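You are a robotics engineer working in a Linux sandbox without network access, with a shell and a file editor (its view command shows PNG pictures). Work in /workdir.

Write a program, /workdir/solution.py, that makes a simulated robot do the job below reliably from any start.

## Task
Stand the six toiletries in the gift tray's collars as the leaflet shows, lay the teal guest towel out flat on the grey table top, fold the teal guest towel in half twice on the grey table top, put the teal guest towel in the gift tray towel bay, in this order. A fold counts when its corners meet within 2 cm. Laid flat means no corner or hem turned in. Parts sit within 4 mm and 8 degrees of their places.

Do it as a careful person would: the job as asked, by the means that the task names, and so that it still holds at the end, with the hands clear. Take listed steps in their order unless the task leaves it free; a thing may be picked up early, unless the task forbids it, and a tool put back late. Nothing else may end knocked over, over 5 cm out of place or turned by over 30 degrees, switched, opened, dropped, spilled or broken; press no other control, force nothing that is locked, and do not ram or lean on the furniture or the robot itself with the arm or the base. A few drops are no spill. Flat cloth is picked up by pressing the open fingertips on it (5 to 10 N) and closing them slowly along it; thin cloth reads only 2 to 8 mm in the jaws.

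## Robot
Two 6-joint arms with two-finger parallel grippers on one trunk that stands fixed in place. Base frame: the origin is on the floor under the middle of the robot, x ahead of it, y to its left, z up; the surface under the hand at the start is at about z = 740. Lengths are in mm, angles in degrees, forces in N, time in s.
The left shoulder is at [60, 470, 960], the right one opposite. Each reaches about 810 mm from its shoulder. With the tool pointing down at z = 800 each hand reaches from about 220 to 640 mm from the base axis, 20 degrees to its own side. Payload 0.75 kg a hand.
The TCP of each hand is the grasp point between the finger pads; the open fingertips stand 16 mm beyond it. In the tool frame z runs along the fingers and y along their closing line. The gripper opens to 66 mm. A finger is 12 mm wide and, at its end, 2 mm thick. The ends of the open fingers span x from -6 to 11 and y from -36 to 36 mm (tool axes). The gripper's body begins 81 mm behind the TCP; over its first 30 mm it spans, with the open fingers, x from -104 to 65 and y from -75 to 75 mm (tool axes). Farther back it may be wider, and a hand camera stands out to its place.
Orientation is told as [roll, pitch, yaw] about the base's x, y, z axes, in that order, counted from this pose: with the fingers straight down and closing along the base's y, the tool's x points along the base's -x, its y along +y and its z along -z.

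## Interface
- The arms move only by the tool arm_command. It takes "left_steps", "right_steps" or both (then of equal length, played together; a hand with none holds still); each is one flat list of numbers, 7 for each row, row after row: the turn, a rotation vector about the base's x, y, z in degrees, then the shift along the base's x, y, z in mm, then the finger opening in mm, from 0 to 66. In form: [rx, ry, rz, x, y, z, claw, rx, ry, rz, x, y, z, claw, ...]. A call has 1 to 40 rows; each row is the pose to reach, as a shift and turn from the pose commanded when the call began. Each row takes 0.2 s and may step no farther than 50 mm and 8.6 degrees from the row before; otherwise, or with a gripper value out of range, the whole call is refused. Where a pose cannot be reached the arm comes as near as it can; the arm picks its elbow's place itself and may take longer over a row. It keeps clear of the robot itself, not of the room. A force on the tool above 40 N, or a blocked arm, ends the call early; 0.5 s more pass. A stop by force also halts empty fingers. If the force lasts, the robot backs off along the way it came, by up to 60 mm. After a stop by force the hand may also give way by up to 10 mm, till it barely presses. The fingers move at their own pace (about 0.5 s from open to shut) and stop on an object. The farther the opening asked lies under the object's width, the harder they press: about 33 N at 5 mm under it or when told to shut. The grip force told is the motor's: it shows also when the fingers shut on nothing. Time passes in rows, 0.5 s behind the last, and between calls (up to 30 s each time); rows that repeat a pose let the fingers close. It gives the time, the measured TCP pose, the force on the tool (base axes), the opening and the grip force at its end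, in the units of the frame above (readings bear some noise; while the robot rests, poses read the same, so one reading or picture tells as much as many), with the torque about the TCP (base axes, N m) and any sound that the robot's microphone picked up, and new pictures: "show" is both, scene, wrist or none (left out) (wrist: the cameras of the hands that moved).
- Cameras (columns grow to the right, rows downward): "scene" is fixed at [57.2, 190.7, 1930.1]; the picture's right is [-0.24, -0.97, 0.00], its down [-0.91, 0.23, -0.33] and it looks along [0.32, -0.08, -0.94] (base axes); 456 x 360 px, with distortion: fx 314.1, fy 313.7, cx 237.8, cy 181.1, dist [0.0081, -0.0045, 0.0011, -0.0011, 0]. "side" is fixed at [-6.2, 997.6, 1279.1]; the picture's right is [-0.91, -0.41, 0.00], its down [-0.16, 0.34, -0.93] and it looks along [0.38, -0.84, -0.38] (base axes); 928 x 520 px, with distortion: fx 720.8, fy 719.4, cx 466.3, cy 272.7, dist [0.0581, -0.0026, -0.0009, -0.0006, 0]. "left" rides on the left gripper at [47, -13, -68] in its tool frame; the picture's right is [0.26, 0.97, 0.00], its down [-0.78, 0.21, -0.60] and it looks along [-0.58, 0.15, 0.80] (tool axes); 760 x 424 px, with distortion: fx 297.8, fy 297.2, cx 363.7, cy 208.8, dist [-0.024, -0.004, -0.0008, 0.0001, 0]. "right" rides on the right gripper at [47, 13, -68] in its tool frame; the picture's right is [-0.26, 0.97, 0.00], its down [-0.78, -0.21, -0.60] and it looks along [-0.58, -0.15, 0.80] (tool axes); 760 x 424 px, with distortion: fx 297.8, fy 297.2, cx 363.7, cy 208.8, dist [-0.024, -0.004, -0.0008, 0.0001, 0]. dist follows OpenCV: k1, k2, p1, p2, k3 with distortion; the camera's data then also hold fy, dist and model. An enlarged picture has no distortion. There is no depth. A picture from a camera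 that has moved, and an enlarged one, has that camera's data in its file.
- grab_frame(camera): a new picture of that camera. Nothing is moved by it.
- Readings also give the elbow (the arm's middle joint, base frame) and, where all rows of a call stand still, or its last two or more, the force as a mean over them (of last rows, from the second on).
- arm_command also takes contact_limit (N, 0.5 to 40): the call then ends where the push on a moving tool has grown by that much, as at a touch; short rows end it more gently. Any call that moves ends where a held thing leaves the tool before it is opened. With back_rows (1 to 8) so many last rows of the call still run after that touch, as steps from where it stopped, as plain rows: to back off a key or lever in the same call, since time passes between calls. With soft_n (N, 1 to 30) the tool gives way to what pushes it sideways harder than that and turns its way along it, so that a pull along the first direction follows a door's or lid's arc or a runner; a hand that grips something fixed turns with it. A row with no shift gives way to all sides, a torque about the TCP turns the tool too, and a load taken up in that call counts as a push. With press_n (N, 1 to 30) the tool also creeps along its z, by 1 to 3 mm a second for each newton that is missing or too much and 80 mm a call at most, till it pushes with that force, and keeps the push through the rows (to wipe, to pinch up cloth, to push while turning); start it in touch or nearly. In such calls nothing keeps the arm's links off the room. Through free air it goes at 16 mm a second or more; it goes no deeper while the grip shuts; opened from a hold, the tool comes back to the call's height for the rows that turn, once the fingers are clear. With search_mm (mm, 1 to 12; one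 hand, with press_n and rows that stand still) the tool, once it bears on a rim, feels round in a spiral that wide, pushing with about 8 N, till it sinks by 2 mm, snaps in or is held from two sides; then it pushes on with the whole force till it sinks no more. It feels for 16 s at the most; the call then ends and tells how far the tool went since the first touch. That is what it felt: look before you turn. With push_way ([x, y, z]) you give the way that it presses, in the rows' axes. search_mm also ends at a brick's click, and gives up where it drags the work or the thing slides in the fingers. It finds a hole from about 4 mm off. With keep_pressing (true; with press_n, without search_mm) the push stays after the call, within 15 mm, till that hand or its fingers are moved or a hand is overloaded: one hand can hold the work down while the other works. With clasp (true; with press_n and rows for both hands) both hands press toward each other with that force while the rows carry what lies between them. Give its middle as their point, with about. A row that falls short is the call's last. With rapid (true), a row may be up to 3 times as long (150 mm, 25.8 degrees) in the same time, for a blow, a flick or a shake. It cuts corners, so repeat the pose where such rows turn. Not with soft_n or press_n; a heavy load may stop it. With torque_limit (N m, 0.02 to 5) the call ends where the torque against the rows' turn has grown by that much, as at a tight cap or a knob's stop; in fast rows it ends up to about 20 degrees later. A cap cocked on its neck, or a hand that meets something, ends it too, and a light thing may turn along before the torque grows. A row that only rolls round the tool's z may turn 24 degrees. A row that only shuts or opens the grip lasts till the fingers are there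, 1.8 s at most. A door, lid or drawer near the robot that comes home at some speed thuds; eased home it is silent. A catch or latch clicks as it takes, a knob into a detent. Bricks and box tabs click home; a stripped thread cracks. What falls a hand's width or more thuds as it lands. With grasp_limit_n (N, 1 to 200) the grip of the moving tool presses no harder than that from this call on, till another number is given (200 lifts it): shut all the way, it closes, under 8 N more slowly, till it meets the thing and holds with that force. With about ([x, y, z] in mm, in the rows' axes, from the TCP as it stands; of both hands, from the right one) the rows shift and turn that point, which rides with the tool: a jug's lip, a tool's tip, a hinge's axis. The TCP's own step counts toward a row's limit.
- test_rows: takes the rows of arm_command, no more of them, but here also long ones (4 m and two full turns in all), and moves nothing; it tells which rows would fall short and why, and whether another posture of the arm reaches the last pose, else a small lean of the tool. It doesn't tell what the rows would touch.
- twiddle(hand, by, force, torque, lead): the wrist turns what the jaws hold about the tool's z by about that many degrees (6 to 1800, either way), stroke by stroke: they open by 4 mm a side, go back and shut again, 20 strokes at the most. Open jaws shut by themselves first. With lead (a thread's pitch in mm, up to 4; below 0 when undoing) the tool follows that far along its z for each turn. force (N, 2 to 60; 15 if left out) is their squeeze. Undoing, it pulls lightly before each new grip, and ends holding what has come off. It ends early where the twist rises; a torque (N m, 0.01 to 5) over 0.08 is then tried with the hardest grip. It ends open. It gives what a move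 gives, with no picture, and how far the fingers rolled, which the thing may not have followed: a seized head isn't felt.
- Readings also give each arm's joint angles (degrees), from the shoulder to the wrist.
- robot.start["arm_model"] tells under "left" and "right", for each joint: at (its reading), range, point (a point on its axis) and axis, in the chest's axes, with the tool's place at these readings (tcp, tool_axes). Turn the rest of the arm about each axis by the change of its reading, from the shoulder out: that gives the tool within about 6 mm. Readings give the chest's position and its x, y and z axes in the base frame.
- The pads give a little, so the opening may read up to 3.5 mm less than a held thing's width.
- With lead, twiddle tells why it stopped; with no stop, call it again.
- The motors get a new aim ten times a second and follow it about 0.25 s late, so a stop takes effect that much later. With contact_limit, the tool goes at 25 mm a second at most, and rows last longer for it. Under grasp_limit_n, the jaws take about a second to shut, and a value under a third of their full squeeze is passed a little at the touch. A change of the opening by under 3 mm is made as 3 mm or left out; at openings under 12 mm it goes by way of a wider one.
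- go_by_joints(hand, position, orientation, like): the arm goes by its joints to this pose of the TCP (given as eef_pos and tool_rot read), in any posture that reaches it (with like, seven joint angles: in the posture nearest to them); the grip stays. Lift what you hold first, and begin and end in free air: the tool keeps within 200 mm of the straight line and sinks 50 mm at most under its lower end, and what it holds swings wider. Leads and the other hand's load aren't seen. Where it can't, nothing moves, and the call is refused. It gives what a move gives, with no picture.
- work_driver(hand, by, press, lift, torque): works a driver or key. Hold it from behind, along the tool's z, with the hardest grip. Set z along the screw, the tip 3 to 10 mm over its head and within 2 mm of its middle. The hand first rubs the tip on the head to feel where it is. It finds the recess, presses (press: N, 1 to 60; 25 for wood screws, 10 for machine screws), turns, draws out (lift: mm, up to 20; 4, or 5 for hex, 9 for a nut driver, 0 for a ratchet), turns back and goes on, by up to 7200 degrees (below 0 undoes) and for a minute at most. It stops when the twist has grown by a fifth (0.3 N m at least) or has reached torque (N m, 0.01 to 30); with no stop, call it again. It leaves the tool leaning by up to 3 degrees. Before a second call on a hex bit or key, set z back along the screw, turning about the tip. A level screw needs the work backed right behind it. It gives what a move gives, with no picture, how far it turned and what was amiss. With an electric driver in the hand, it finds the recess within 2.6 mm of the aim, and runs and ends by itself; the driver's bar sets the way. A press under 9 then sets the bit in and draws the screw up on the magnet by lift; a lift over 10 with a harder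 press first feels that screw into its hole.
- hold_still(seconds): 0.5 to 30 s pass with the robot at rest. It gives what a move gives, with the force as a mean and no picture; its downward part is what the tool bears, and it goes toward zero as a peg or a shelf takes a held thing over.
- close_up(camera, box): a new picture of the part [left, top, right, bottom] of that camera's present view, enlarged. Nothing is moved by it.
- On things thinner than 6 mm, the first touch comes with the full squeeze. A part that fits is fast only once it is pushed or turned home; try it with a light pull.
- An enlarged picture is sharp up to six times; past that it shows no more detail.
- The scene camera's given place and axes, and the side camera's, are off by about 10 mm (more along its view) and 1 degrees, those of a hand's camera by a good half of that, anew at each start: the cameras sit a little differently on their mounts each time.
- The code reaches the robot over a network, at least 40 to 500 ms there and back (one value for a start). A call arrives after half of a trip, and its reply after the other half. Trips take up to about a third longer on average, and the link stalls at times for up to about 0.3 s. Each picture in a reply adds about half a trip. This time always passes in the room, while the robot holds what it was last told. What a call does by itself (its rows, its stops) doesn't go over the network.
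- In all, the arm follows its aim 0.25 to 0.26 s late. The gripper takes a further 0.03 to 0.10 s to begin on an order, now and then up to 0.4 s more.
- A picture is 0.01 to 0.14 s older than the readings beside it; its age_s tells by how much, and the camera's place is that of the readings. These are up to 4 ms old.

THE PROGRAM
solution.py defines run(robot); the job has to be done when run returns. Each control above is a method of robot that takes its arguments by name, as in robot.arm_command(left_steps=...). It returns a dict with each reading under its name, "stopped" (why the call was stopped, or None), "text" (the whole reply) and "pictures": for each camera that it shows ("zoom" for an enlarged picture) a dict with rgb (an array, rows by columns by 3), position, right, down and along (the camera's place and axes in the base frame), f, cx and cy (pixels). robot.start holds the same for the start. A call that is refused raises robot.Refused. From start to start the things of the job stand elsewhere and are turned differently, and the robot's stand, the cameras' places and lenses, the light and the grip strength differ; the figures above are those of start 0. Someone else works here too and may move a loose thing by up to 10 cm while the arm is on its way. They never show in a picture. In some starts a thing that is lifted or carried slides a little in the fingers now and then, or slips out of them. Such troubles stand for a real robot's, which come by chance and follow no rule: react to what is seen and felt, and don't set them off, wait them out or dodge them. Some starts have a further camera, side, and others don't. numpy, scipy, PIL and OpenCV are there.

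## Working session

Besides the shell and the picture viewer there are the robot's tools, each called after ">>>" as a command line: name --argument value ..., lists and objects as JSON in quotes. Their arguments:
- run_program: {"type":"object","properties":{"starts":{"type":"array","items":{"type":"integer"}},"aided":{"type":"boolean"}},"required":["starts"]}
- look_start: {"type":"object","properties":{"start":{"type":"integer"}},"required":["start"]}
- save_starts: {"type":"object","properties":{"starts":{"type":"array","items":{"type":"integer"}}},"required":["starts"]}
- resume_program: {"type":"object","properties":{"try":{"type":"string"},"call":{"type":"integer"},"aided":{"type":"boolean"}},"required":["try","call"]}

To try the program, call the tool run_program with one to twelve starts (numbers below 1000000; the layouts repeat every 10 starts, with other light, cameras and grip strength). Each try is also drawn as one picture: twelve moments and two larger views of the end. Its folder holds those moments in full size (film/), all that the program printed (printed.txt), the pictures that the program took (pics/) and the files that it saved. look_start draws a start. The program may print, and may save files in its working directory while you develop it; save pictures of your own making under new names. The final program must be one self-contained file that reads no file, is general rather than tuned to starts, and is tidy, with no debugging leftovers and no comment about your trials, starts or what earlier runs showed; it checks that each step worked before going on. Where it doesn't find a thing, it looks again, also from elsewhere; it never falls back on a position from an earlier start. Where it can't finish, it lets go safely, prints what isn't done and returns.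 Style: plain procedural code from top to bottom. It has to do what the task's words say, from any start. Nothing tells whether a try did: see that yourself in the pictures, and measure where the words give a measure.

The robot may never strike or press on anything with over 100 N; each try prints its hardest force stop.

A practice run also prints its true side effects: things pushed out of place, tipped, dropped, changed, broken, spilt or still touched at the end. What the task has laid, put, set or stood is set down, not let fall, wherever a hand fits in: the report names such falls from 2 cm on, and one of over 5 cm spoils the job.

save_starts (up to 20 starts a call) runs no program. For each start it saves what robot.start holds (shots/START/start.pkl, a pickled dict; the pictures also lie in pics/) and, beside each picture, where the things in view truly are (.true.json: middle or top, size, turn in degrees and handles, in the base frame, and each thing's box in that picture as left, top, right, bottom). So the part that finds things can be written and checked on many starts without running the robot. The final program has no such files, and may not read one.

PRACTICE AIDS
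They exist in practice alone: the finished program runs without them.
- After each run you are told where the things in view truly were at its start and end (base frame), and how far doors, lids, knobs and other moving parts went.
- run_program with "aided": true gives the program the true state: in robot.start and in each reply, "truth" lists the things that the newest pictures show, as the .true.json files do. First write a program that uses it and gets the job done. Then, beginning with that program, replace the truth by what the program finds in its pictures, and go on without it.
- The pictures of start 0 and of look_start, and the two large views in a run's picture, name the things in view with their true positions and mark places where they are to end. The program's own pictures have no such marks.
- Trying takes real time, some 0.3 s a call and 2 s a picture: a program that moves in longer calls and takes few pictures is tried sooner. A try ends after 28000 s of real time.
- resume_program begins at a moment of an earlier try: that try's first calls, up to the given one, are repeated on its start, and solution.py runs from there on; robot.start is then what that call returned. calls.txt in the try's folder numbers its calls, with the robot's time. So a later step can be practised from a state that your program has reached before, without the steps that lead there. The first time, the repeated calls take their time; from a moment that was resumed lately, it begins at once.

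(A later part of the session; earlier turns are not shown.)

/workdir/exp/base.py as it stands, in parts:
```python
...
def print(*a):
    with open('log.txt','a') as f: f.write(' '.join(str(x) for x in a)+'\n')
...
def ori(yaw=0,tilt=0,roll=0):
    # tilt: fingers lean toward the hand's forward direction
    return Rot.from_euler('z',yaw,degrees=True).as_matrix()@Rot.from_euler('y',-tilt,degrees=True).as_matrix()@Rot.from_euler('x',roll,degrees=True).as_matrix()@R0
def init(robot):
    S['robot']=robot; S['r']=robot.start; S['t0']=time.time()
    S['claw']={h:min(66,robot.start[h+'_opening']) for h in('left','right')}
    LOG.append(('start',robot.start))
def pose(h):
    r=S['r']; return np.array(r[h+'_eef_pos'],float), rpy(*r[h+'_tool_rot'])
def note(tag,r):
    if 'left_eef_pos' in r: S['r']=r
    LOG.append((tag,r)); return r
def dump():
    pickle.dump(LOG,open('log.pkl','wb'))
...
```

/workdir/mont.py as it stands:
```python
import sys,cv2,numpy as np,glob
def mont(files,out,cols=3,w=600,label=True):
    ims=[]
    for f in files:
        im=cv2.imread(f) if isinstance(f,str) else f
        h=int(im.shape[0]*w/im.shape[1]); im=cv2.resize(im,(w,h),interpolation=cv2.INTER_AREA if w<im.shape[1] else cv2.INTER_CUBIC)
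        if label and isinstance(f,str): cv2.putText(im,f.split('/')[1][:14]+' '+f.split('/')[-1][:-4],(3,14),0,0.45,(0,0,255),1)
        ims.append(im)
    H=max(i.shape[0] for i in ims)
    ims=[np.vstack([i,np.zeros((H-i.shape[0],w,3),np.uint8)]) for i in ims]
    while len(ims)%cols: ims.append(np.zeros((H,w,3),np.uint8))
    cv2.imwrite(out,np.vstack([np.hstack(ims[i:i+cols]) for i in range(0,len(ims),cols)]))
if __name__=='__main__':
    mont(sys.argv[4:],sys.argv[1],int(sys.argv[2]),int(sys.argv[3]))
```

View /workdir/v/a.png

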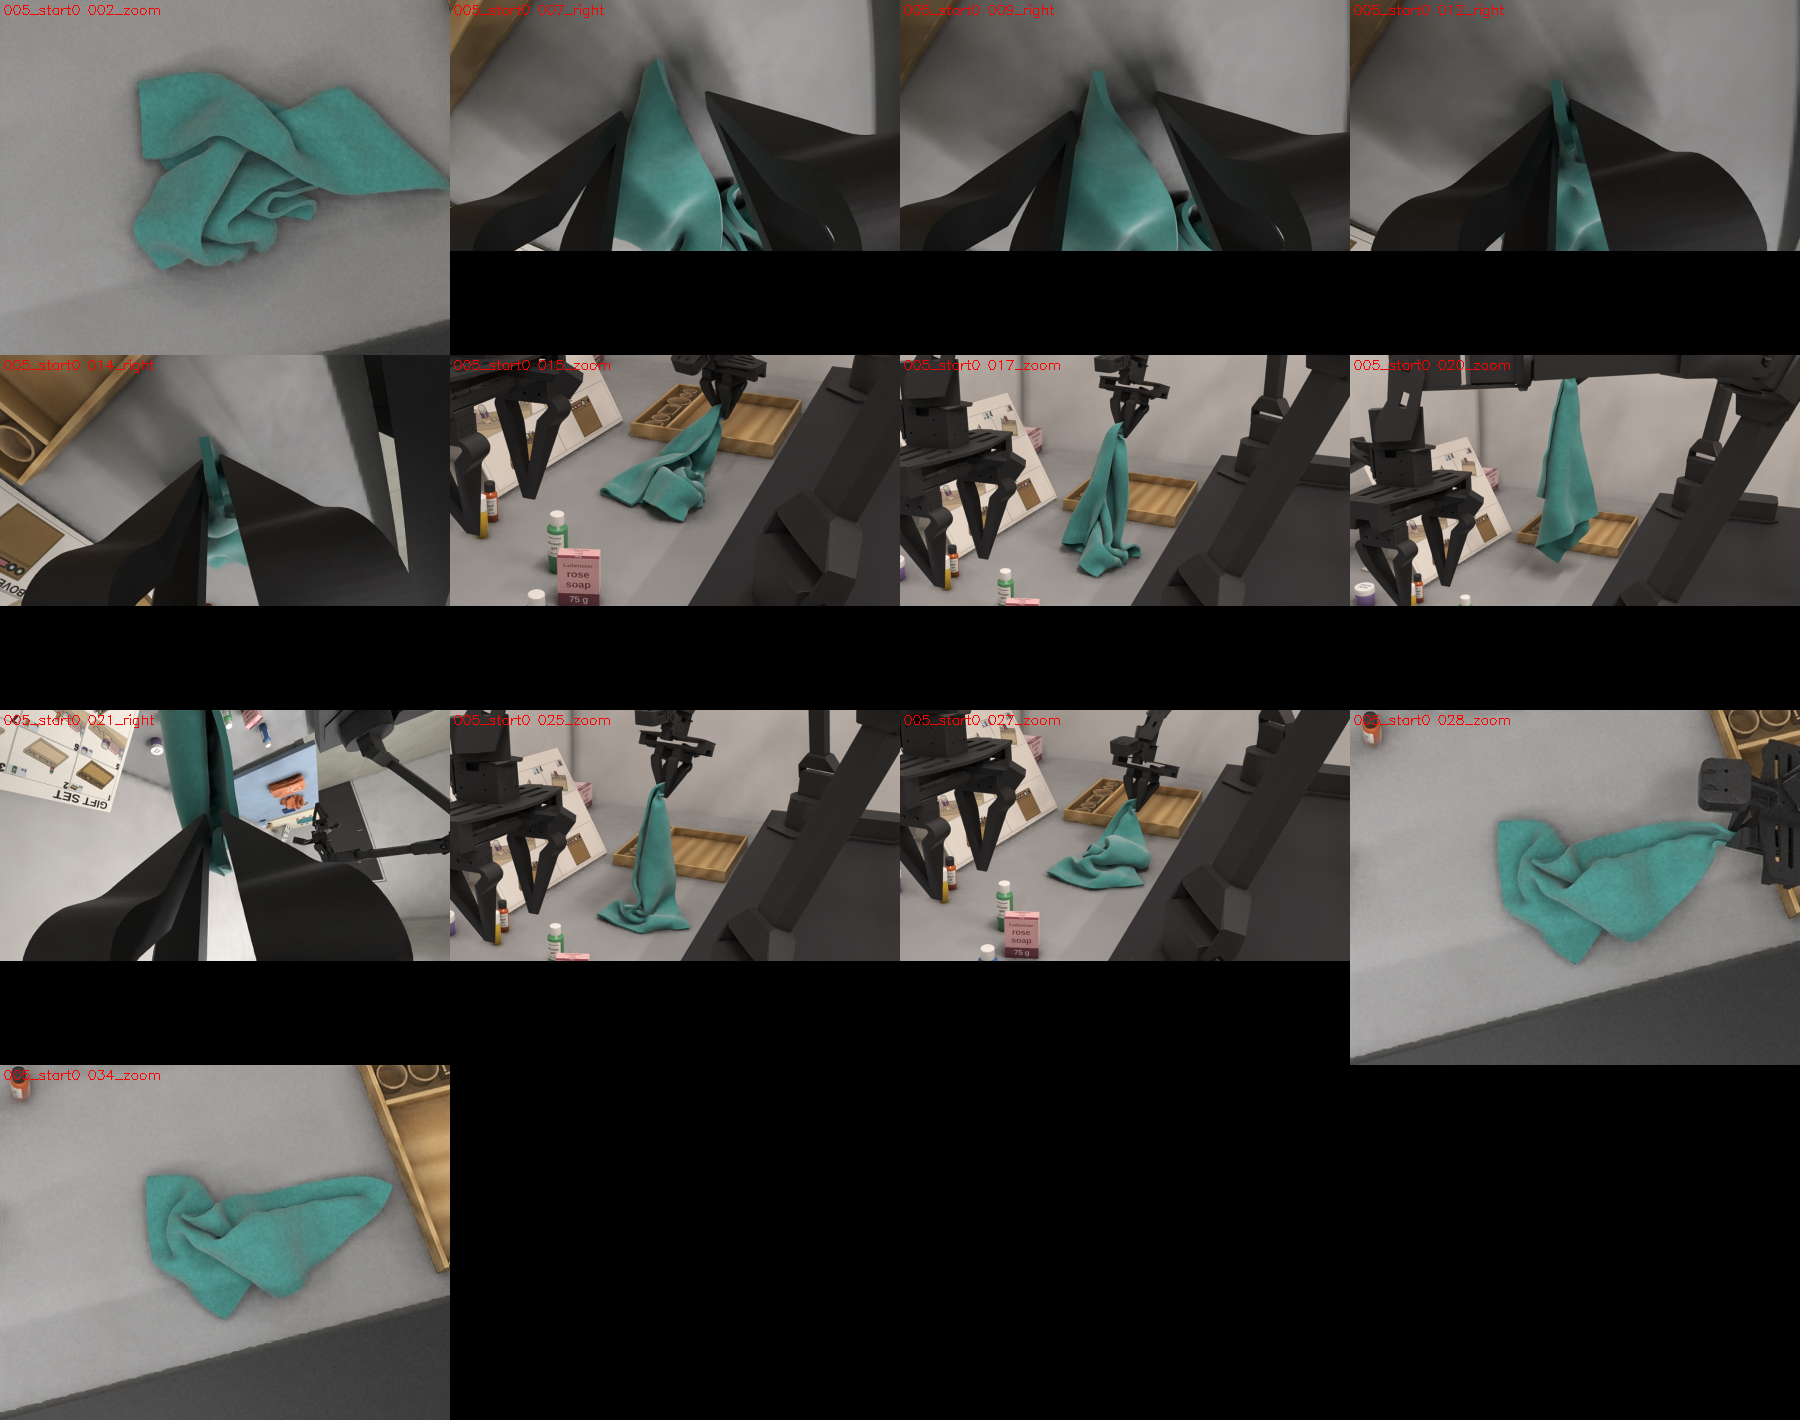

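```bash
cd /workdir; cat > vis0.py <<'EOF'
import numpy as np, cv2, pickle
from scipy.spatial.transform import Rotation as Rot
from scipy.ndimage import map_coordinates
R0=np.diag([-1.,1.,-1.])
def rpy(r,p,y): return Rot.from_euler('xyz',[r,p,y],degrees=True).as_matrix()@R0
def cam_of(pic):
    R=np.array([pic['right'],pic['down'],pic['along']],float); u,_,v=np.linalg.svd(R)
    return dict(pos=np.array(pic['position'],float),R=u@v,f=pic['f'],fy=pic.get('fy',pic['f']),cx=pic['cx'],cy=pic['cy'],dist=np.array(pic.get('dist',np.zeros(5)),float),rgb=pic['rgb'])
def project(c,P):
    q=(np.asarray(P,float)-c['pos'])@c['R'].T; z=np.maximum(q[...,2],1); x=q[...,0]/z;y=q[...,1]/z
    k1,k2,p1,p2,k3=c['dist']; r2=np.minimum(x*x+y*y,3); g=1+r2*(k1+r2*(k2+r2*k3))
    return np.stack([c['cx']+c['f']*(x*g+2*p1*x*y+p2*(r2+2*x*x)),c['cy']+c['fy']*(y*g+p1*(r2+2*y*y)+2*p2*x*y)],-1)
def moved(c,x):
    return dict(c,pos=c['pos']+x[3:6],R=c['R']@Rot.from_rotvec(x[:3],degrees=True).as_matrix().T)
def sample(im,uv):
    return cv2.remap(im,uv[...,0].astype(np.float32),uv[...,1].astype(np.float32),cv2.INTER_LINEAR,borderMode=cv2.BORDER_CONSTANT,borderValue=float('nan') if im.dtype==np.float32 else 0)
def box_outline(c,T,n=40):
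    P=[];N=[]
    for ax in (0,1):
        for s in(-1,1):
            for t in np.linspace(-135,135,n):
                p=np.zeros(3);p[ax]=140*s;p[1-ax]=t; nn=np.zeros(3);nn[ax]=s
                p[:2]+=T[:2]; p[2]=740 if (c['pos']-p)@nn>0 else 770
                P.append(p);N.append(nn)
    return np.array(P),np.array(N)
def fit_tray(c,T):
    f=cv2.GaussianBlur(c['rgb'].astype(np.float32),(0,0),0.7); s=f.sum(2)+1
    w=(f[...,0]-f[...,2])/s; w[s<170]=np.nan; w[f[...,1]>f[...,0]+10]=np.nan
    x=np.zeros(6); k=c['f']/298
    for rng in (40,30,15,8,4,3,3):
        cc=moved(c,x); P,N=box_outline(cc,T); uv=project(cc,P); t=project(cc,P+np.cross(N,[0,0,1]))-uv
        n=np.stack([t[:,1],-t[:,0]],1); n/=np.linalg.norm(n,axis=1,keepdims=True); n*=np.sign(((project(cc,P+N)-uv)*n).sum(1))[:,None]
        d=np.arange(-rng*k-2,rng*k+2.01,.5); pr=sample(w,uv[:,None]+n[:,None]*d[None,:,None])
        g=pr[:,:-4]-pr[:,4:]; g=np.where(np.isnan(g)|(pr[:,4:]>0.14),0,g); j=g.argmax(1); ok=(g.max(1)>0.07)&(j>1)&(j<g.shape[1]-2)
        j=np.clip(j,2,g.shape[1]-3); I=np.arange(len(j)); ww=np.stack([np.maximum(g[I,j+a],0) for a in range(-2,3)],1)+1e-9
        off=d[j+2]+.5*(ww@np.arange(-2,3))/ww.sum(1); tgt=uv+n*off[:,None]
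        from scipy.optimize import least_squares
        r=least_squares(lambda y:np.r_[((project(moved(c,y),P[ok])-tgt[ok])*n[ok]).sum(1)/k,y[:3]/10,y[3:]/(5 if rng>10 else 30)],x,loss='soft_l1',f_scale=max(.3,rng/10)); x=r.x
    return x,ok.sum(),np.median(np.abs(r.fun[:-6])),np.sqrt(np.diag(np.linalg.inv(r.jac.T@r.jac)))*.3
def ortho(c,x0,x1,y0,y1,z,res):
    X,Y=np.meshgrid(np.arange(x1,x0,-res),np.arange(y1,y0,-res),indexing='ij')
    return sample(c['rgb'],project(c,np.stack([X,Y,X*0+z],-1)))
if __name__=='__main__':
  for st in (0,4,7):
    L=pickle.load(open(f'runs/004_start{st}/log.pkl','rb'))
    T=np.array([t for t in L[0][1]['truth'] if t['name']=='gift tray'][0]['centre'])
    for i,(tag,r) in enumerate(L):
        if tag!='tray': continue
        c=cam_of(r['pictures']['right']); x,n,res,sd=fit_tray(c,T); s=r['state']
        Rt=rpy(*s['right_tool_rot']); tcp=np.array(s['right_eef_pos']); dR=Rot.from_rotvec(x[:3],degrees=True).as_matrix()
        dt=c['pos']+x[3:]+dR@(tcp-c['pos'])-tcp
        print(st,i,np.round(tcp).astype(int),np.round(s['right_tool_rot'][1:]).astype(int),'rot',np.round(x[:3],1),'tool',np.round(Rt.T@x[:3],1),'dtcp',np.round(dt,1),n,round(res,2),'sd',np.round(sd[:3].max(),1),np.round(sd[3:].max(),1))
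EOF
python3 vis0.py
```

```text
0 2 [ 205 -409 1007] [-1  0] rot [-1.9  0.9 -0.5] tool [1.9 0.9 0.5] dtcp [-4.7 -1.6 -4.4] 135 0.04 sd 0.1 0.7
0 4 [ 230 -410  931] [0 0] rot [-1.7  1.3 -0.2] tool [1.7 1.3 0.2] dtcp [-3.9 -0.9 -2.6] 126 0.04 sd 0.1 0.4
0 6 [ 309 -410  994] [26  0] rot [-1.6  1.6 -0. ] tool [1.4 1.6 0.7] dtcp [-3.8 -1.7  2. ] 124 0.03 sd 0.1 0.5
0 8 [ 346 -412  885] [0 0] rot [-1.2  1.8  0.1] tool [ 1.2  1.8 -0.1] dtcp [-4.1 -0.5 -2. ] 72 0.03 sd 0.1 0.5
0 11 [ 339 -333  876] [0 0] rot [-1.6  1.3  0.1] tool [ 1.6  1.3 -0.2] dtcp [-3.2 -1.7 -2.3] 72 0.02 sd 0.1 0.5
0 13 [ 347 -485  879] [0 0] rot [-0.8  2.   0.1] tool [ 0.8  2.  -0.1] dtcp [-4.2  1.7 -2.4] 70 0.04 sd 0.1 0.5
0 15 [ 399 -414  881] [19  0] rot [-1.3  1.6  0.1] tool [1.2 1.6 0.3] dtcp [-5.2 -0.8  2. ] 66 0.03 sd 0.1 0.6
0 18 [ 368 -506  898] [ 0 45] rot [-0.5  2.3  0.1] tool [-1.3  2.  -0. ] dtcp [-3.7 -1.4 -2.5] 62 0.04 sd 0.1 0.6
0 20 [ 459 -557  880] [-1 90] rot [-0.5  3.2 -0.2] tool [-3.2  0.5  0.2] dtcp [-1.3 -0.7 -0.5] 65 0.07 sd 1.2 8.8
0 22 [ 467 -466  865] [ 0 90] rot [-1.2  3.8 -0.1] tool [-3.8  1.2  0.1] dtcp [ 0.1 -2.  -1.1] 57 0.4 sd 1.5 8.7
0 24 [ 459 -362  856] [ 1 90] rot [-1.6  1.9 -0.2] tool [-1.9  1.6  0.2] dtcp [-1.3 -3.5 -2.8] 40 0.04 sd 1.8 8.1
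0 26 [ 462 -301  859] [ 0 90] rot [-1.8  1.3 -0.4] tool [-1.3  1.8  0.4] dtcp [-1.4 -4.9 -3.2] 39 0.07 sd 1.8 7.9
0 28 [ 466 -405  855] [ 0 90] rot [-1.3  2.  -0.1] tool [-2.   1.4  0.1] dtcp [-1.9 -2.7 -2.6] 43 0.07 sd 1.7 8.5
0 31 [ 463 -509  860] [-1 90] rot [-0.7  3.1 -0.1] tool [-3.1  0.7  0.1] dtcp [-1.4 -1.1 -0.8] 62 0.09 sd 1.3 8.8
0 33 [ 362 -317  902] [  1 -44] rot [-2.   1.3  0.1] tool [ 2.3 -0.5  0. ] dtcp [-0.8  0.  -1.7] 107 0.02 sd 0.1 0.3
0 35 [ 444 -280  904] [ -1 -90] rot [-2.   1.5 -0.1] tool [ 1.5 -2.   0.1] dtcp [ 1.9  1.3 -1. ] 110 0.04 sd 0.2 1.4
0 37 [ 346 -404  882] [1 0] rot [-1.3  1.8  0.1] tool [ 1.3  1.8 -0.1] dtcp [-3.5  0.1 -2. ] 70 0.05 sd 0.1 0.6
0 40 [ 303 -412  852] [-15   0] rot [-1.4  1.6  0.1] tool [ 1.4  1.6 -0.4] dtcp [-1.8  0.2 -5. ] 71 0.03 sd 0.1 0.5
4 2 [ 204 -409 1006] [0 0] rot [4.  0.2 0. ] tool [-4.   0.2 -0. ] dtcp [-12.8   5.4   7. ] 109 0.35 sd 0.1 0.8
4 4 [ 230 -410  932] [0 0] rot [ 3.9  0.  -1. ] tool [-3.9  0.   1. ] dtcp [-11.8   3.3   8.6] 88 0.08 sd 0.1 0.4
4 6 [ 310 -410  994] [26  0] rot [ 4.2 -0.2 -0.9] tool [-4.2 -0.2 -1. ] dtcp [-4.7  3.9  9.6] 106 0.04 sd 0.1 0.5
4 8 [ 346 -412  884] [0 0] rot [ 3.3 -0.  -1.8] tool [-3.3 -0.   1.7] dtcp [-9.5  1.1  8.9] 69 0.05 sd 0.1 0.6
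4 11 [ 338 -333  877] [0 0] rot [ 3.4  0.6 -1.9] tool [-3.4  0.6  1.9] dtcp [-11.1   1.    9.7] 75 0.06 sd 0.1 0.5
4 13 [ 346 -483  880] [0 0] rot [ 2.9 -1.1 -1.8] tool [-2.9 -1.1  1.8] dtcp [-8.6  0.8  8.2] 69 0.04 sd 0.1 0.6
4 15 [ 400 -415  879] [20  0] rot [ 3.8 -0.4 -1.6] tool [-4.2 -0.4  0.2] dtcp [-7.1  1.8 10.4] 62 0.05 sd 0.1 0.8
4 18 [ 368 -506  899] [ 0 44] rot [ 2.7 -1.3 -1.7] tool [-1.  -2.8  1.7] dtcp [-5.8 -4.6  8.2] 44 0.28 sd 0.3 2.1
4 20 [ 458 -558  880] [-1 90] rot [ 2.6 -1.9 -1.6] tool [ 1.9 -2.6  1.5] dtcp [1.4 3.3 3.3] 61 0.39 sd 1.2 8.9
4 22 [ 468 -465  865] [ 0 90] rot [ 2.4 -1.1 -1.9] tool [ 1.2 -2.4  1.9] dtcp [0.3 3.3 3.3] 39 0.36 sd 1.6 8.8
4 24 [ 457 -362  854] [ 0 90] rot [ 2.1 -1.  -2.2] tool [ 1.  -2.2  2.2] dtcp [-0.1  2.4  1.2] 36 0.05 sd 1.8 8.1
4 26 [ 463 -302  860] [ 0 90] rot [ 2.1 -1.3 -2.2] tool [ 1.3 -2.1  2.2] dtcp [-1.5 -0.3 -0.8] 26 0.08 sd 1.9 8.4
4 28 [ 467 -404  856] [ 0 90] rot [ 2.2 -0.9 -2. ] tool [ 0.8 -2.2  2. ] dtcp [0.4 3.1 2.8] 38 0.11 sd 1.8 8.6
4 31 [ 461 -510  860] [-1 90] rot [ 2.7 -1.4 -1.8] tool [ 1.4 -2.7  1.8] dtcp [1.3 3.4 3.5] 59 0.06 sd 1.4 8.9
4 33 [ 362 -315  900] [  1 -45] rot [ 3.9  0.9 -1.5] tool [-2.2  3.4  1.2] dtcp [-8.   7.1  9.8] 105 0.03 sd 0.1 0.4
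4 35 [ 442 -278  904] [ -1 -90] rot [ 3.9  0.7 -1.1] tool [0.7 3.9 1.2] dtcp [-3.4  9.1  9.9] 101 0.04 sd 0.3 1.7
4 37 [ 347 -406  882] [2 0] rot [ 3.1 -0.1 -2.1] tool [-3.2 -0.1  2. ] dtcp [-8.7  2.   9.4] 68 0.03 sd 0.1 0.7
4 40 [ 304 -414  853] [-15   0] rot [ 2.5 -0.  -2.3] tool [-1.8 -0.   2.9] dtcp [-12.   -0.3   6.8] 69 0.05 sd 0.1 0.5
7 2 [ 255 -358 1005] [0 0] rot [ 2.   1.2 -2.2] tool [-2.   1.2  2.2] dtcp [  2.3  -2.9 -10.7] 140 0.14 sd 0.1 0.8
7 4 [ 280 -360  932] [0 0] rot [ 2.1  1.2 -2.9] tool [-2.   1.2  2.9] dtcp [ 4.4 -4.2 -9.9] 128 0.04 sd 0.1 0.4
7 6 [ 361 -362  995] [26  0] rot [ 2.3  0.9 -2.1] tool [-2.9  0.9  0.9] dtcp [-3.6 -2.5 -4.3] 113 0.05 sd 0.1 0.4
7 8 [ 392 -362  880] [1 0] rot [ 2.2  1.  -3. ] tool [-2.3  1.   3. ] dtcp [ 6.7 -6.7 -9.7] 67 0.02 sd 0.1 0.8
7 11 [ 392 -281  880] [-1  0] rot [ 2.   1.5 -3. ] tool [-2.   1.5  3. ] dtcp [ 6.6 -7.4 -9.3] 72 0.03 sd 0.1 0.5
7 13 [ 396 -437  880] [0 0] rot [ 2.2  0.5 -3.1] tool [-2.2  0.5  3.1] dtcp [  7.6  -6.3 -10.3] 64 0.06 sd 0.3 1.0
7 15 [ 451 -362  880] [20  0] rot [ 2.1  1.2 -2.8] tool [-2.9  1.2  1.9] dtcp [  3.4  -5.6 -10.3] 58 0.02 sd 0.2 0.9
7 18 [ 417 -455  899] [ 0 45] rot [ 1.6  1.  -3.8] tool [-1.9 -0.5  3.8] dtcp [ 6.1 -0.5 -3. ] 56 0.03 sd 0.8 5.8
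7 20 [ 508 -511  881] [-2 90] rot [ 2.6  0.8 -2.8] tool [-0.7 -2.6  2.8] dtcp [ 8.   5.8 -7.9] 73 0.05 sd 0.1 0.9
7 22 [ 515 -410  859] [ 0 91] rot [ 0.7  1.6 -3.5] tool [-1.6 -0.7  3.5] dtcp [5.1 0.4 1.9] 62 0.43 sd 1.5 8.6
7 24 [ 514 -314  860] [ 0 90] rot [ 0.3  4.1 -3.5] tool [-4.1 -0.3  3.5] dtcp [8.2 1.7 3.2] 36 0.44 sd 1.9 8.9
7 26 [ 512 -250  857] [ 1 90] rot [-0.5  4.6 -3.8] tool [-4.6  0.5  3.7] dtcp [8.3 4.7 3.2] 25 0.36 sd 2.2 10.0
7 28 [ 513 -357  855] [ 0 89] rot [ 0.4  2.7 -3.6] tool [-2.7 -0.4  3.6] dtcp [6.1 0.4 2.7] 46 0.33 sd 1.7 8.4
7 31 [ 511 -458  861] [ 0 90] rot [ 1.9  0.9 -3.1] tool [-0.8 -1.9  3.1] dtcp [ 6.7  7.3 -5.6] 69 0.06 sd 0.5 2.2
7 33 [ 413 -268  900] [  0 -44] rot [ 2.   1.7 -2.8] tool [-0.3  2.8  2.6] dtcp [ -1.1 -10.   -8.8] 84 0.02 sd 0.1 0.5
7 35 [ 492 -226  906] [ -1 -90] rot [ 2.8  1.7 -2.3] tool [1.7 2.8 2.4] dtcp [-8.6 -8.7 -5.6] 135 0.08 sd 0.1 0.3
7 37 [ 396 -356  881] [ 2 -1] rot [ 2.3  1.  -2.9] tool [-2.4  1.   2.9] dtcp [  6.   -7.1 -10.1] 67 0.02 sd 0.2 1.0
7 40 [ 354 -364  853] [-15   0] rot [ 1.9  1.  -3.6] tool [-0.9  1.   3.9] dtcp [ 9.4 -9.4 -8.7] 67 0.02 sd 0.1 0.7
```

```bash
cd /workdir; cat > cal0.py <<'EOF'
from vis0 import *
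from scipy.optimize import least_squares
import sys
J=[0,1,3,4,5,6]
def fk(m,q):
    R=np.eye(3);t=np.zeros(3);ax=[];pt=[]
    for j in J:
        a=R@np.array(m['axis'][j]);a/=np.linalg.norm(a);p=R@np.array(m['point'][j])+t; ax.append(a);pt.append(p+[0,0,960])
        D=Rot.from_rotvec(a*(q[j]-m['at'][j]),degrees=True).as_matrix(); R=D@R;t=D@(t-p)+p
    return R@np.array(m['tcp'])+t+[0,0,960],R@np.array(m['tool_axes']).T,np.array(ax),np.array(pt)
for st in (0,4,7):
    L=pickle.load(open(f'runs/004_start{st}/log.pkl','rb')); m=L[0][1]['arm_model']['right']
    T=np.array([t for t in L[0][1]['truth'] if t['name']=='gift tray'][0]['centre'])
    D=[]
    for i,(tag,r) in enumerate(L):
        if tag!='tray': continue
        c=cam_of(r['pictures']['right']); x,n,res,sd=fit_tray(c,T); s=r['state']
        p,R,ax,pt=fk(m,s['right_joint angles'])
        if st==0 and i<12: print('fk err',np.round(p-s['right_eef_pos'],1),np.round(Rot.from_matrix(R@rpy(*s['right_tool_rot']).T).as_rotvec(degrees=True),2), np.round(R.T@(c['pos']-p),2))
        if sd[3:].max()<2.5 and res<0.1: D.append((i,c,x,sd,p,R,ax,pt))
    def pred(y,d):
        i,c,x,sd,p,R,ax,pt=d
        g=np.array([np.cross(p-R[:,2]*120-pt[j],[0,0,-1])@ax[j] for j in range(6)])
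        dq=y[:6]+np.r_[0,y[12]*g[1],y[13]*g[2],y[14]*g[3],y[14]*g[4],0]/300
        w=dq@ax+R@y[6:9]; v=np.radians(dq)@np.cross(ax,c['pos']-pt)+R@y[9:12]
        return np.r_[w,v]
    def res(y): return np.concatenate([(pred(y,d)-d[2])/np.r_[[.1]*3,[.7]*3] for d in D]+[y[:6]/5,y[6:9]/.6,y[9:12]/5,y[12:]/(1 if len(sys.argv)>1 else 1e-3)])
    r=least_squares(res,np.zeros(15)); print(st,'dq',np.round(r.x[:6],2),'mount',np.round(r.x[6:12],2),'sag',np.round(r.x[12:],2))
    print('  sd',np.round(np.sqrt(np.diag(np.linalg.inv(r.jac.T@r.jac))),2))
    E=np.array([pred(r.x,d)-d[2] for d in D]); print('  rms',np.round(np.sqrt((E**2).mean(0)),2),'max',np.round(np.abs(E).max(0),2),len(D))
EOF
python3 cal0.py; python3 cal0.py 1 | grep -v fk
```

```text
fk err [-0.2  0.1 -0.2] [-0.07  0.01  0.06] [ 48.14  12.01 -67.49]
fk err [ 0.1 -0.1  0.1] [-0.01 -0.07 -0.09] [ 47.76  11.95 -67.01]
fk err [-0.3  0.   0.3] [ 0.01 -0.    0.08] [ 47.26  12.05 -67.83]
fk err [0.4 0.  0.2] [ 0.04 -0.07  0.06] [ 47.99  11.87 -66.92]
fk err [ 0.1 -0.2 -0. ] [-0.02  0.05 -0.02] [ 47.65  12.06 -67.49]
0 dq [ 0.23  0.56 -1.3  -1.12  2.8   0.79] mount [-0.04 -0.17 -0.01  2.33  2.24  5.33] sag [-0. -0.  0.]
  sd [0.05 0.08 0.1  0.05 0.14 0.6  0.04 0.05 0.59 0.35 0.57 0.62 0.   0.
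 0.  ]
  rms [0.08 0.17 0.05 1.09 1.   1.76] max [0.13 0.41 0.08 2.31 2.33 4.83] 12
4 dq [-1.37 -0.88  1.11  3.77 -1.45 -1.76] mount [ 0.03  0.37 -0.03  7.41 -2.13 -9.28] sag [ 0. -0. -0.]
  sd [0.06 0.09 0.11 0.05 0.15 0.6  0.05 0.06 0.59 0.42 0.59 0.67 0.   0.
 0.  ]
  rms [0.15 0.15 0.1  0.95 0.99 0.87] max [0.3  0.32 0.2  2.13 2.11 1.83] 10
7 dq [-1.09 -0.43 -0.66  2.66  1.44  0.47] mount [-0.2   0.12  0.08 -7.05 -7.46 14.24] sag [ 0. -0.  0.]
  sd [0.04 0.07 0.09 0.04 0.12 0.59 0.04 0.04 0.59 0.29 0.55 0.66 0.   0.
 0.  ]
  rms [0.24 0.24 0.11 1.22 1.15 1.77] max [0.64 0.46 0.25 2.31 2.67 3.56] 12
0 dq [ 0.23  0.74 -1.13 -1.1   2.84  0.79] mount [-0.03 -0.21 -0.01  2.35  2.19  5.44] sag [-0.16 -0.24  0.51]
  sd [0.05 0.17 0.28 0.05 0.15 0.6  0.04 0.05 0.59 0.36 0.57 0.66 0.12 0.32
 0.58]
  rms [0.07 0.18 0.05 1.07 0.97 1.71] max [0.11 0.44 0.08 2.23 2.22 4.87] 12
4 dq [-1.34 -1.78  1.51  3.7  -1.25 -1.7 ] mount [-0.01  0.5  -0.03  7.16 -2.03 -8.22] sag [ 0.66 -0.54  1.01]
  sd [0.06 0.22 0.38 0.06 0.16 0.6  0.05 0.07 0.59 0.44 0.6  0.72 0.15 0.44
 0.61]
  rms [0.12 0.12 0.1  0.9  0.96 0.72] max [0.22 0.2  0.22 1.83 2.02 1.18] 10
7 dq [-1.09 -0.93 -0.03  2.66  1.56  0.47] mount [-0.19  0.14  0.08 -7.19 -7.43 14.93] sag [ 0.32 -0.79  0.53]
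  sd [0.04 0.2  0.4  0.04 0.14 0.59 0.04 0.04 0.59 0.3  0.55 0.72 0.12 0.47
 0.57]
  rms [0.24 0.21 0.11 1.2  1.16 1.83] max [0.62 0.45 0.25 2.51 2.73 3.42] 12
```

```bash
cd /workdir; cat > t1.py <<'EOF'
from vis0 import *
from mont import mont
ims=[]
for i in range(20):
    s=pickle.load(open(f'shots/{i}/start.pkl','rb'))
    o=[]
    for h in('left','right'):
        c=cam_of(s['pictures'][h]); R=rpy(*s[h+'_tool_rot']); p=np.array(s[h+'_eef_pos'])
        o.append(f"{np.round(R.T@(c['pos']-p),1)} {np.round(R.T@c['R'][2],2)} {np.round(R.T@c['R'][0],2)}")
        if i<8:
            im=c['rgb'][...,::-1].copy()
            for y in(-33,33):
                for x in(-6,6): 
                    cv2.circle(im,tuple(project(c,p+R@[x,y,16]).round().astype(int)),3,(0,0,255),-1)
            ims.append(im)
    print(i,*o,c['rgb'].shape[:2],c['f'],c['cx'],c['cy'],c['dist'][:2], '| scene',s['pictures']['scene']['rgb'].shape[:2],s['pictures']['scene']['f'])
mont(ims,'v/a.png',4,420)
EOF
python3 t1.py
```

```text
0 [ 47.5 -12.6 -67.6] [-0.58  0.15  0.8 ] [0.26 0.97 0.  ] [ 47.5  11.9 -67.3] [-0.58 -0.15  0.8 ] [-0.26  0.97  0.  ] (424, 760) 297.8 363.7 208.8 [-0.024 -0.004] | scene (360, 456) 314.1
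1 [ 47.4 -12.7 -67.8] [-0.58  0.15  0.8 ] [0.25 0.97 0.  ] [ 48.   12.3 -67.2] [-0.58 -0.15  0.8 ] [-0.26  0.97  0.  ] (424, 760) 297.8 363.7 208.8 [-0.024 -0.004] | scene (360, 456) 413.7
2 [ 47.5 -12.7 -67.7] [-0.58  0.15  0.8 ] [ 0.26  0.97 -0.  ] [ 48.1  11.9 -67.1] [-0.58 -0.15  0.8 ] [-0.26  0.97 -0.  ] (424, 760) 297.8 363.7 208.8 [-0.024 -0.004] | scene (360, 456) 419.2
3 [ 47.6 -12.7 -67.6] [-0.58  0.15  0.8 ] [0.26 0.97 0.  ] [ 46.9  12.6 -67.4] [-0.58 -0.15  0.8 ] [-0.26  0.97  0.  ] (424, 760) 297.8 363.7 208.8 [-0.024 -0.004] | scene (360, 456) 325.6
4 [ 47.7 -12.4 -67.7] [-0.58  0.15  0.8 ] [ 0.25  0.97 -0.  ] [ 46.9  12.7 -67.3] [-0.58 -0.15  0.8 ] [-0.26  0.97 -0.  ] (424, 760) 297.8 363.7 208.8 [-0.024 -0.004] | scene (360, 456) 495.2
5 [ 47.3 -12.2 -67.7] [-0.58  0.15  0.8 ] [ 0.26  0.97 -0.  ] [ 46.9  12.4 -67.3] [-0.58 -0.15  0.8 ] [-0.25  0.97 -0.  ] (424, 760) 297.8 363.7 208.8 [-0.024 -0.004] | scene (360, 456) 416.2
6 [ 47.7 -12.5 -67.7] [-0.58  0.15  0.8 ] [0.26 0.97 0.  ] [ 48.1  13.  -67.5] [-0.58 -0.15  0.8 ] [-0.25  0.97 -0.  ] (424, 760) 297.8 363.7 208.8 [-0.024 -0.004] | scene (360, 456) 415.8
7 [ 47.3 -12.5 -67.8] [-0.58  0.15  0.8 ] [0.26 0.97 0.  ] [ 48.2  13.3 -66.9] [-0.58 -0.15  0.8 ] [-0.26  0.97 -0.  ] (424, 760) 297.8 363.7 208.8 [-0.024 -0.004] | scene (360, 456) 336.3
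8 [ 47.6 -12.7 -67.9] [-0.58  0.15  0.8 ] [0.26 0.97 0.  ] [ 46.7  12.8 -67.4] [-0.58 -0.15  0.8 ] [-0.26  0.97  0.  ] (424, 760) 297.8 363.7 208.8 [-0.024 -0.004] | scene (360, 456) 302.4
9 [ 47.5 -12.7 -67.5] [-0.58  0.15  0.8 ] [0.26 0.97 0.  ] [ 48.   12.3 -67.1] [-0.58 -0.15  0.8 ] [-0.26  0.97  0.  ] (424, 760) 297.8 363.7 208.8 [-0.024 -0.004] | scene (360, 456) 367.9
10 [ 47.4 -12.4 -67.8] [-0.58  0.15  0.8 ] [ 0.26  0.97 -0.  ] [ 48.2  12.  -67.4] [-0.58 -0.15  0.8 ] [-0.26  0.97 -0.  ] (424, 760) 297.8 363.7 208.8 [-0.024 -0.004] | scene (360, 456) 437.3
11 [ 47.4 -12.4 -67.5] [-0.58  0.15  0.8 ] [0.26 0.97 0.  ] [ 47.5  13.3 -67.4] [-0.58 -0.15  0.8 ] [-0.25  0.97  0.  ] (424, 760) 297.8 363.7 208.8 [-0.024 -0.004] | scene (360, 456) 465.6
12 [ 47.7 -12.7 -67.5] [-0.58  0.15  0.8 ] [0.26 0.97 0.  ] [ 47.2  13.3 -67.2] [-0.58 -0.15  0.8 ] [-0.25  0.97 -0.  ] (424, 760) 297.8 363.7 208.8 [-0.024 -0.004] | scene (360, 456) 495.2
13 [ 47.6 -12.5 -67.8] [-0.58  0.15  0.8 ] [0.25 0.97 0.  ] [ 47.1  13.1 -67.3] [-0.58 -0.15  0.8 ] [-0.26  0.97  0.  ] (424, 760) 297.8 363.7 208.8 [-0.024 -0.004] | scene (360, 456) 323.0
14 [ 47.5 -12.5 -67.5] [-0.58  0.15  0.8 ] [0.25 0.97 0.  ] [ 47.2  11.8 -67.4] [-0.58 -0.15  0.8 ] [-0.26  0.97  0.  ] (424, 760) 297.8 363.7 208.8 [-0.024 -0.004] | scene (360, 456) 357.4
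15 [ 47.6 -12.6 -67.9] [-0.58  0.15  0.8 ] [0.26 0.97 0.  ] [ 47.9  13.1 -67.4] [-0.58 -0.15  0.8 ] [-0.26  0.97  0.  ] (424, 760) 297.8 363.7 208.8 [-0.024 -0.004] | scene (360, 456) 229.9
16 [ 47.2 -12.6 -67.7] [-0.57  0.15  0.8 ] [ 0.25  0.97 -0.  ] [ 47.   13.  -67.6] [-0.58 -0.15  0.8 ] [-0.26  0.97  0.  ] (424, 760) 297.8 363.7 208.8 [-0.024 -0.004] | scene (360, 456) 495.2
17 [ 47.4 -12.8 -67.8] [-0.58  0.15  0.8 ] [0.26 0.97 0.  ] [ 46.7  12.5 -67.4] [-0.58 -0.15  0.8 ] [-0.26  0.97  0.  ] (424, 760) 297.8 363.7 208.8 [-0.024 -0.004] | scene (360, 456) 314.6
18 [ 47.6 -12.7 -67.9] [-0.58  0.15  0.8 ] [ 0.26  0.97 -0.  ] [ 47.5  13.4 -67.6] [-0.58 -0.15  0.8 ] [-0.26  0.97 -0.  ] (424, 760) 297.8 363.7 208.8 [-0.024 -0.004] | scene (360, 456) 484.5
19 [ 47.6 -12.6 -68.1] [-0.58  0.15  0.8 ] [ 0.26  0.97 -0.  ] [ 47.7  13.3 -67.8] [-0.58 -0.15  0.8 ] [-0.25  0.97 -0.  ] (424, 760) 297.8 363.7 208.8 [-0.024 -0.004] | scene (360, 456) 403.0
```

View /workdir/v/a.png

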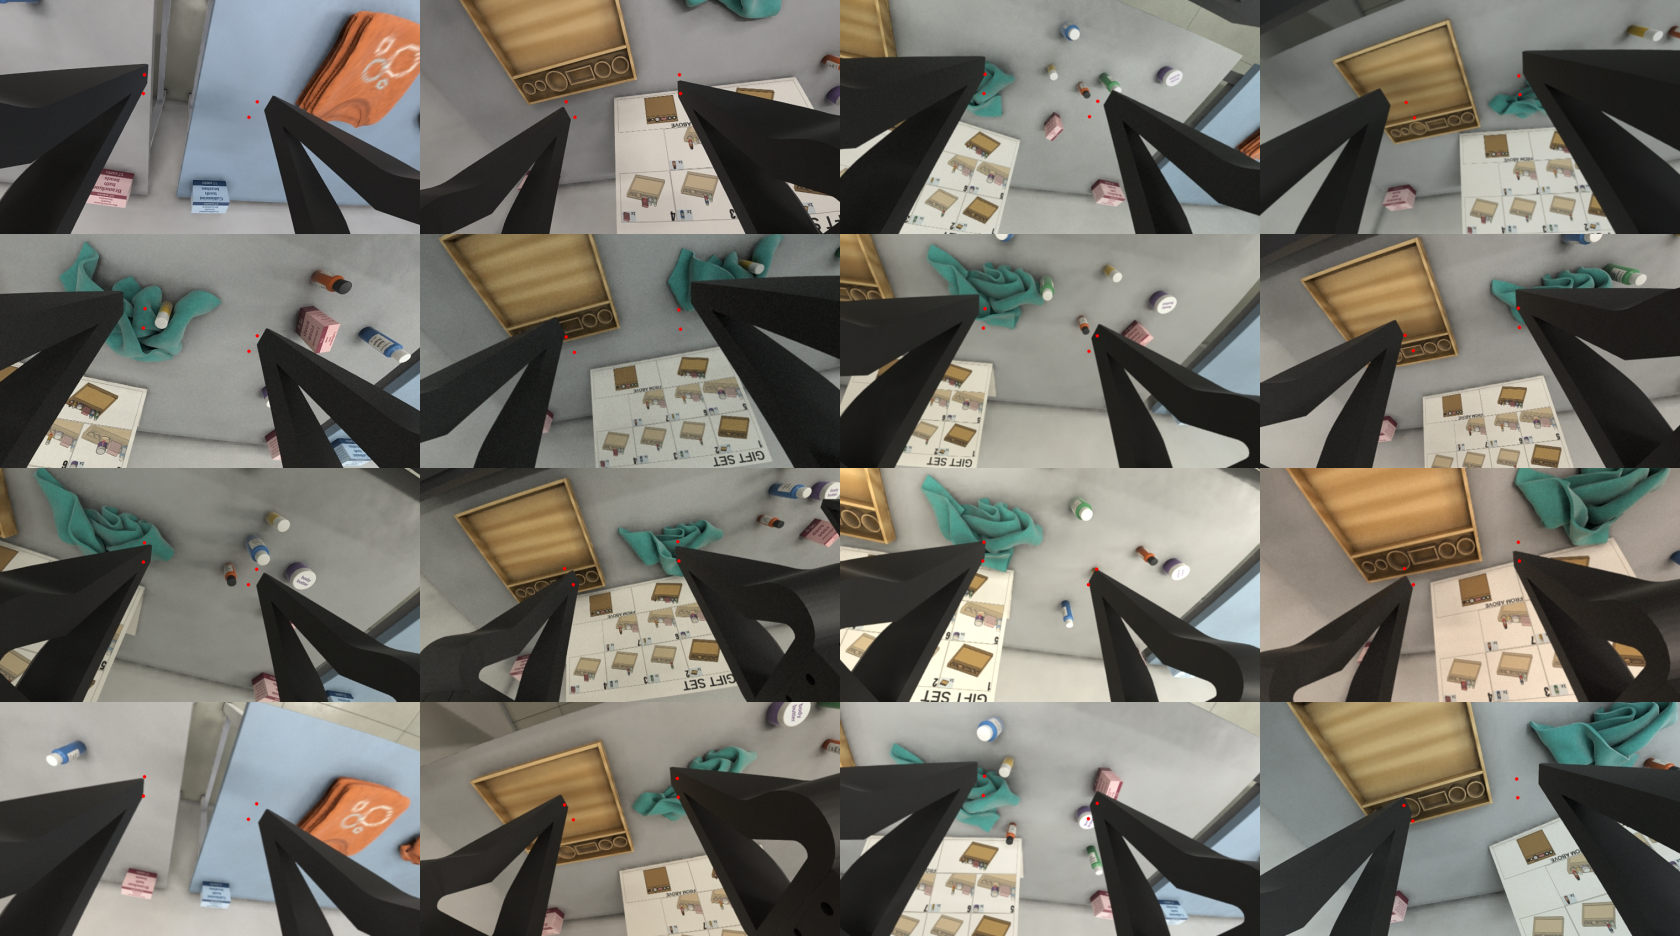

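```bash
cd /workdir; cat > t2.py <<'EOF'
from vis0 import *
from mont import mont
L=pickle.load(open('runs/004_start0/log.pkl','rb'))
T=np.array([363,-410,755.])
# zoomed views, pose from the outline fit of the plain view
ims=[]
L3=None
for i in (2,6,8,15,35):
    c=cam_of(L[i][1]['pictures']['right']); x,n,res,sd=fit_tray(c,T); c=moved(c,x)
    for z in (764,):
        im=ortho(c,T[0]+50,T[0]+145,T[1]-145,T[1]+145,z,.2)[...,::-1].copy()
        for y in range(-140,141,10): cv2.line(im,(int((145-y)/.2),0),(int((145-y)/.2),12 if y%50 else 30),(0,0,255),1)
        for xx in range(60,141,10): cv2.line(im,(0,int((145-xx)/.2)),(12 if xx%50 else 30,int((145-xx)/.2)),(0,0,255),1)
        ims.append(im)
cv2.imwrite('v/a.png',np.vstack([ims[1],ims[3],ims[4]]))
ims=[]
for i in (74,76,78,80):
    ims.append(cv2.resize(L[i][1]['pictures']['right']['rgb'][120:280,230:520,::-1],None,fx=3,fy=3,interpolation=cv2.INTER_CUBIC))
cv2.imwrite('v/b.png',(np.clip(np.vstack([np.hstack(ims[:2]),np.hstack(ims[2:])])/255.,0,1)**.6*255).astype(np.uint8))
EOF
python3 t2.py
```

```text
(no output)
```

View /workdir/v/a.png

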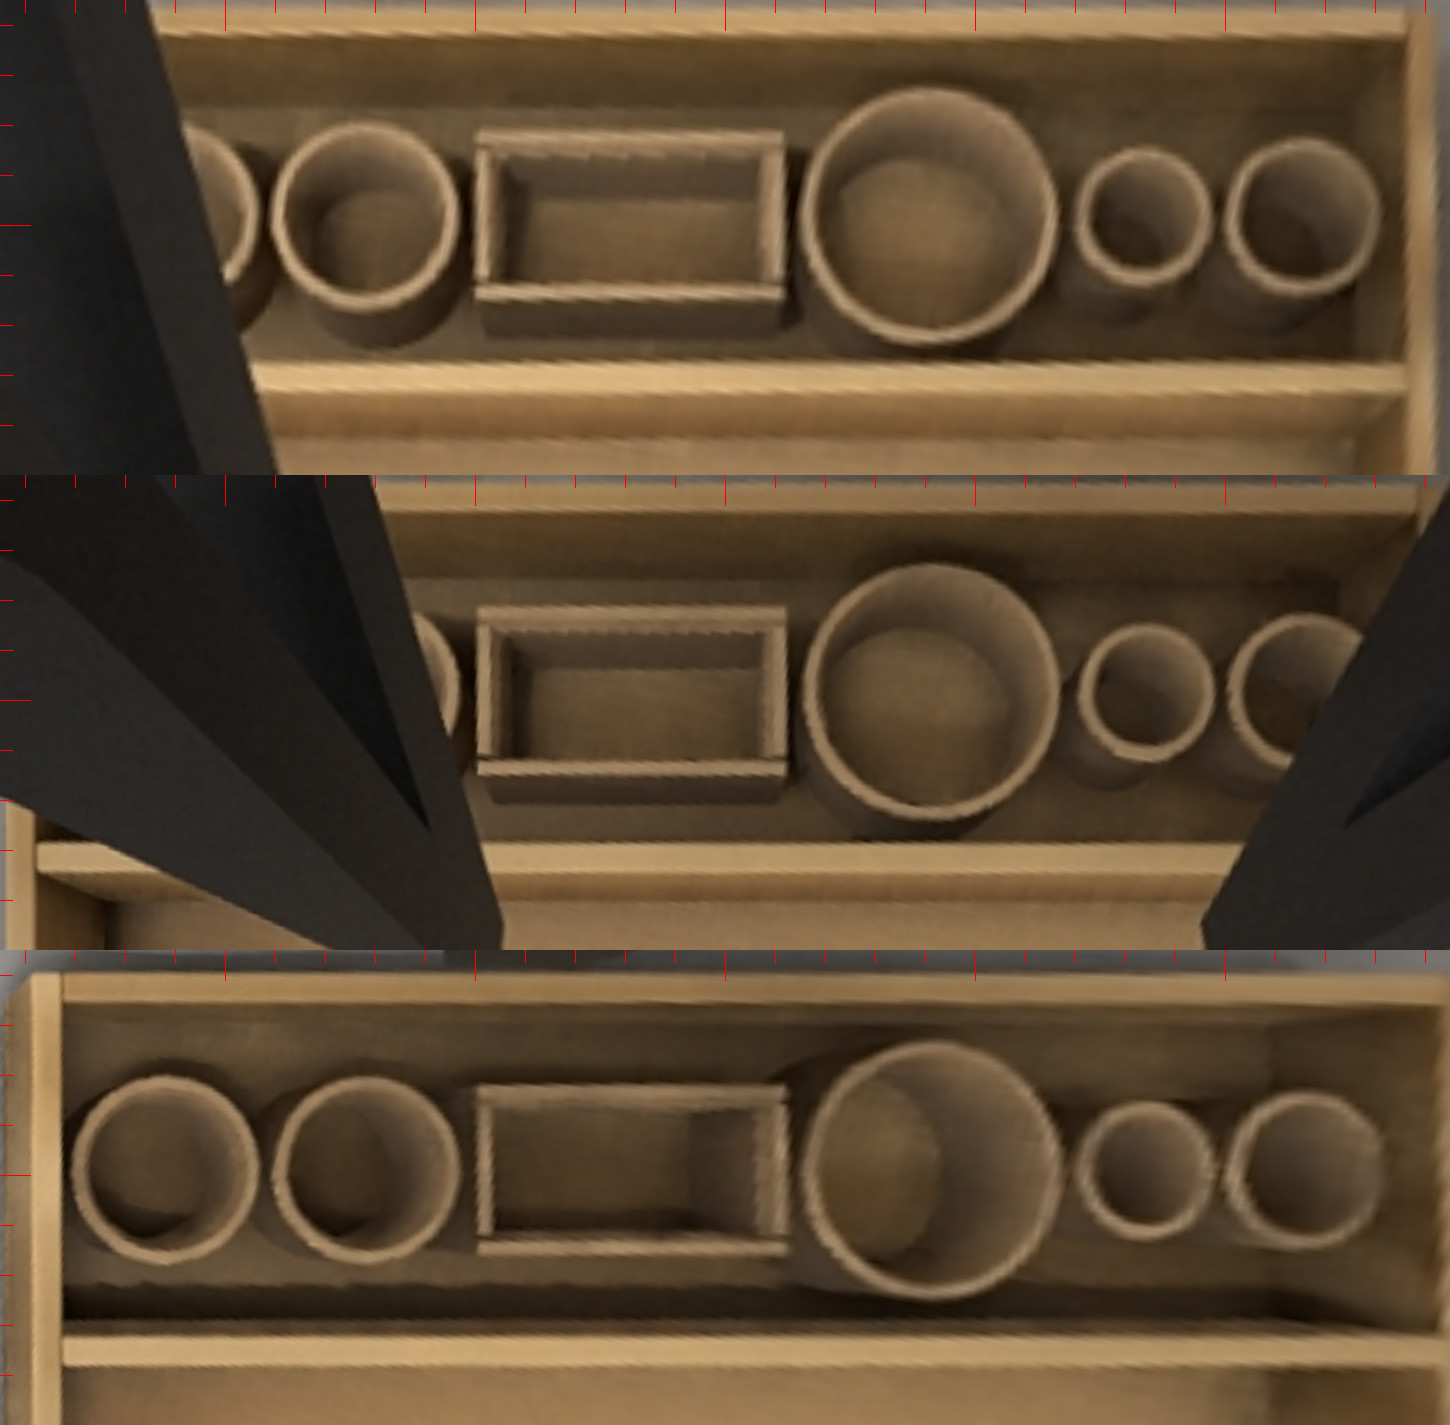

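```bash
cd /workdir; cat > kin.py <<'EOF'
from vis0 import *
J=[0,1,3,4,5,6]
def fk(m,q):
    R=np.eye(3);t=np.zeros(3);ax=[];pt=[]
    for k,j in enumerate(J):
        a=R@np.array(m['axis'][j]);a/=np.linalg.norm(a);p=R@np.array(m['point'][j])+t; ax.append(a);pt.append(p+[0,0,960])
        D=Rot.from_rotvec(a*(q[k]-m['at'][j]),degrees=True).as_matrix(); R=D@R;t=D@(t-p)+p
    return R@np.array(m['tcp'])+t+[0,0,960],R@np.array(m['tool_axes']).T,np.array(ax),np.array(pt)
def ik(m,p,R,q):
    q=np.array(q,float)
    for it in range(20):
        p1,R1,ax,pt=fk(m,q); Jm=np.vstack([np.radians(np.cross(ax,p1-pt)).T,ax.T])
        e=np.r_[p-p1,Rot.from_matrix(R@R1.T).as_rotvec(degrees=True)]
        q+=np.linalg.solve(Jm,e)
        if np.abs(e).max()<1e-3: break
    return q,Jm
EOF
cat > exp/e3.py <<'EOF'
def run(robot):
    init(robot)
    rng=np.random.default_rng(1)
    CM=[]
    cmd={h:list(pose(h)) for h in('left','right')}
    def go(t,n,hold=0,**kw):
        a={}
        for h in t:
            dp=np.array(t[h][0])-cmd[h][0]; rv=Rot.from_matrix(t[h][1]@cmd[h][1].T).as_rotvec(degrees=True)
            n=int(max(n,np.ceil(np.linalg.norm(dp)/40),np.ceil(np.linalg.norm(rv)/7)))
        for h in t:
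            dp=np.array(t[h][0])-cmd[h][0]; rv=Rot.from_matrix(t[h][1]@cmd[h][1].T).as_rotvec(degrees=True)
            a[h+'_steps']=[float(v) for i in list(range(1,n+1))+[n]*hold for v in [*(rv*i/n),*(dp*i/n),66]]
            cmd[h]=[np.array(t[h][0],float),t[h][1]]
        r=robot.arm_command(**a,**kw); r['cmd']={h:list(v) for h,v in cmd.items()}; r['n']=n; note('go',r)
    for base,yaw,tilt in [((300,-250,900),30,0),((480,-330,900),90,0),((460,-100,930),40,20),((260,-50,900),60,0),((350,-450,1050),0,0)]:
        b=np.array(base,float)
        for k in range(22):
            d=rng.normal(size=3)*(15 if k%3==0 else 4); w=Rot.from_rotvec(rng.normal(size=3)*(2 if k%3==0 else .4),degrees=True).as_matrix()
            go({'right':(b+d,w@ori(yaw,tilt)),'left':((b+d)*[1,-1,1]+[0,160,0],w@ori(-yaw,tilt))},2,hold=k%2)
            if k%7==6:
                r=robot.hold_still(seconds=1); r['cmd']={h:list(v) for h,v in cmd.items()}; note('hold',r)
    dump()
EOF
cat exp/base.py exp/e3.py > solution.py
```

```text
(no output)
```

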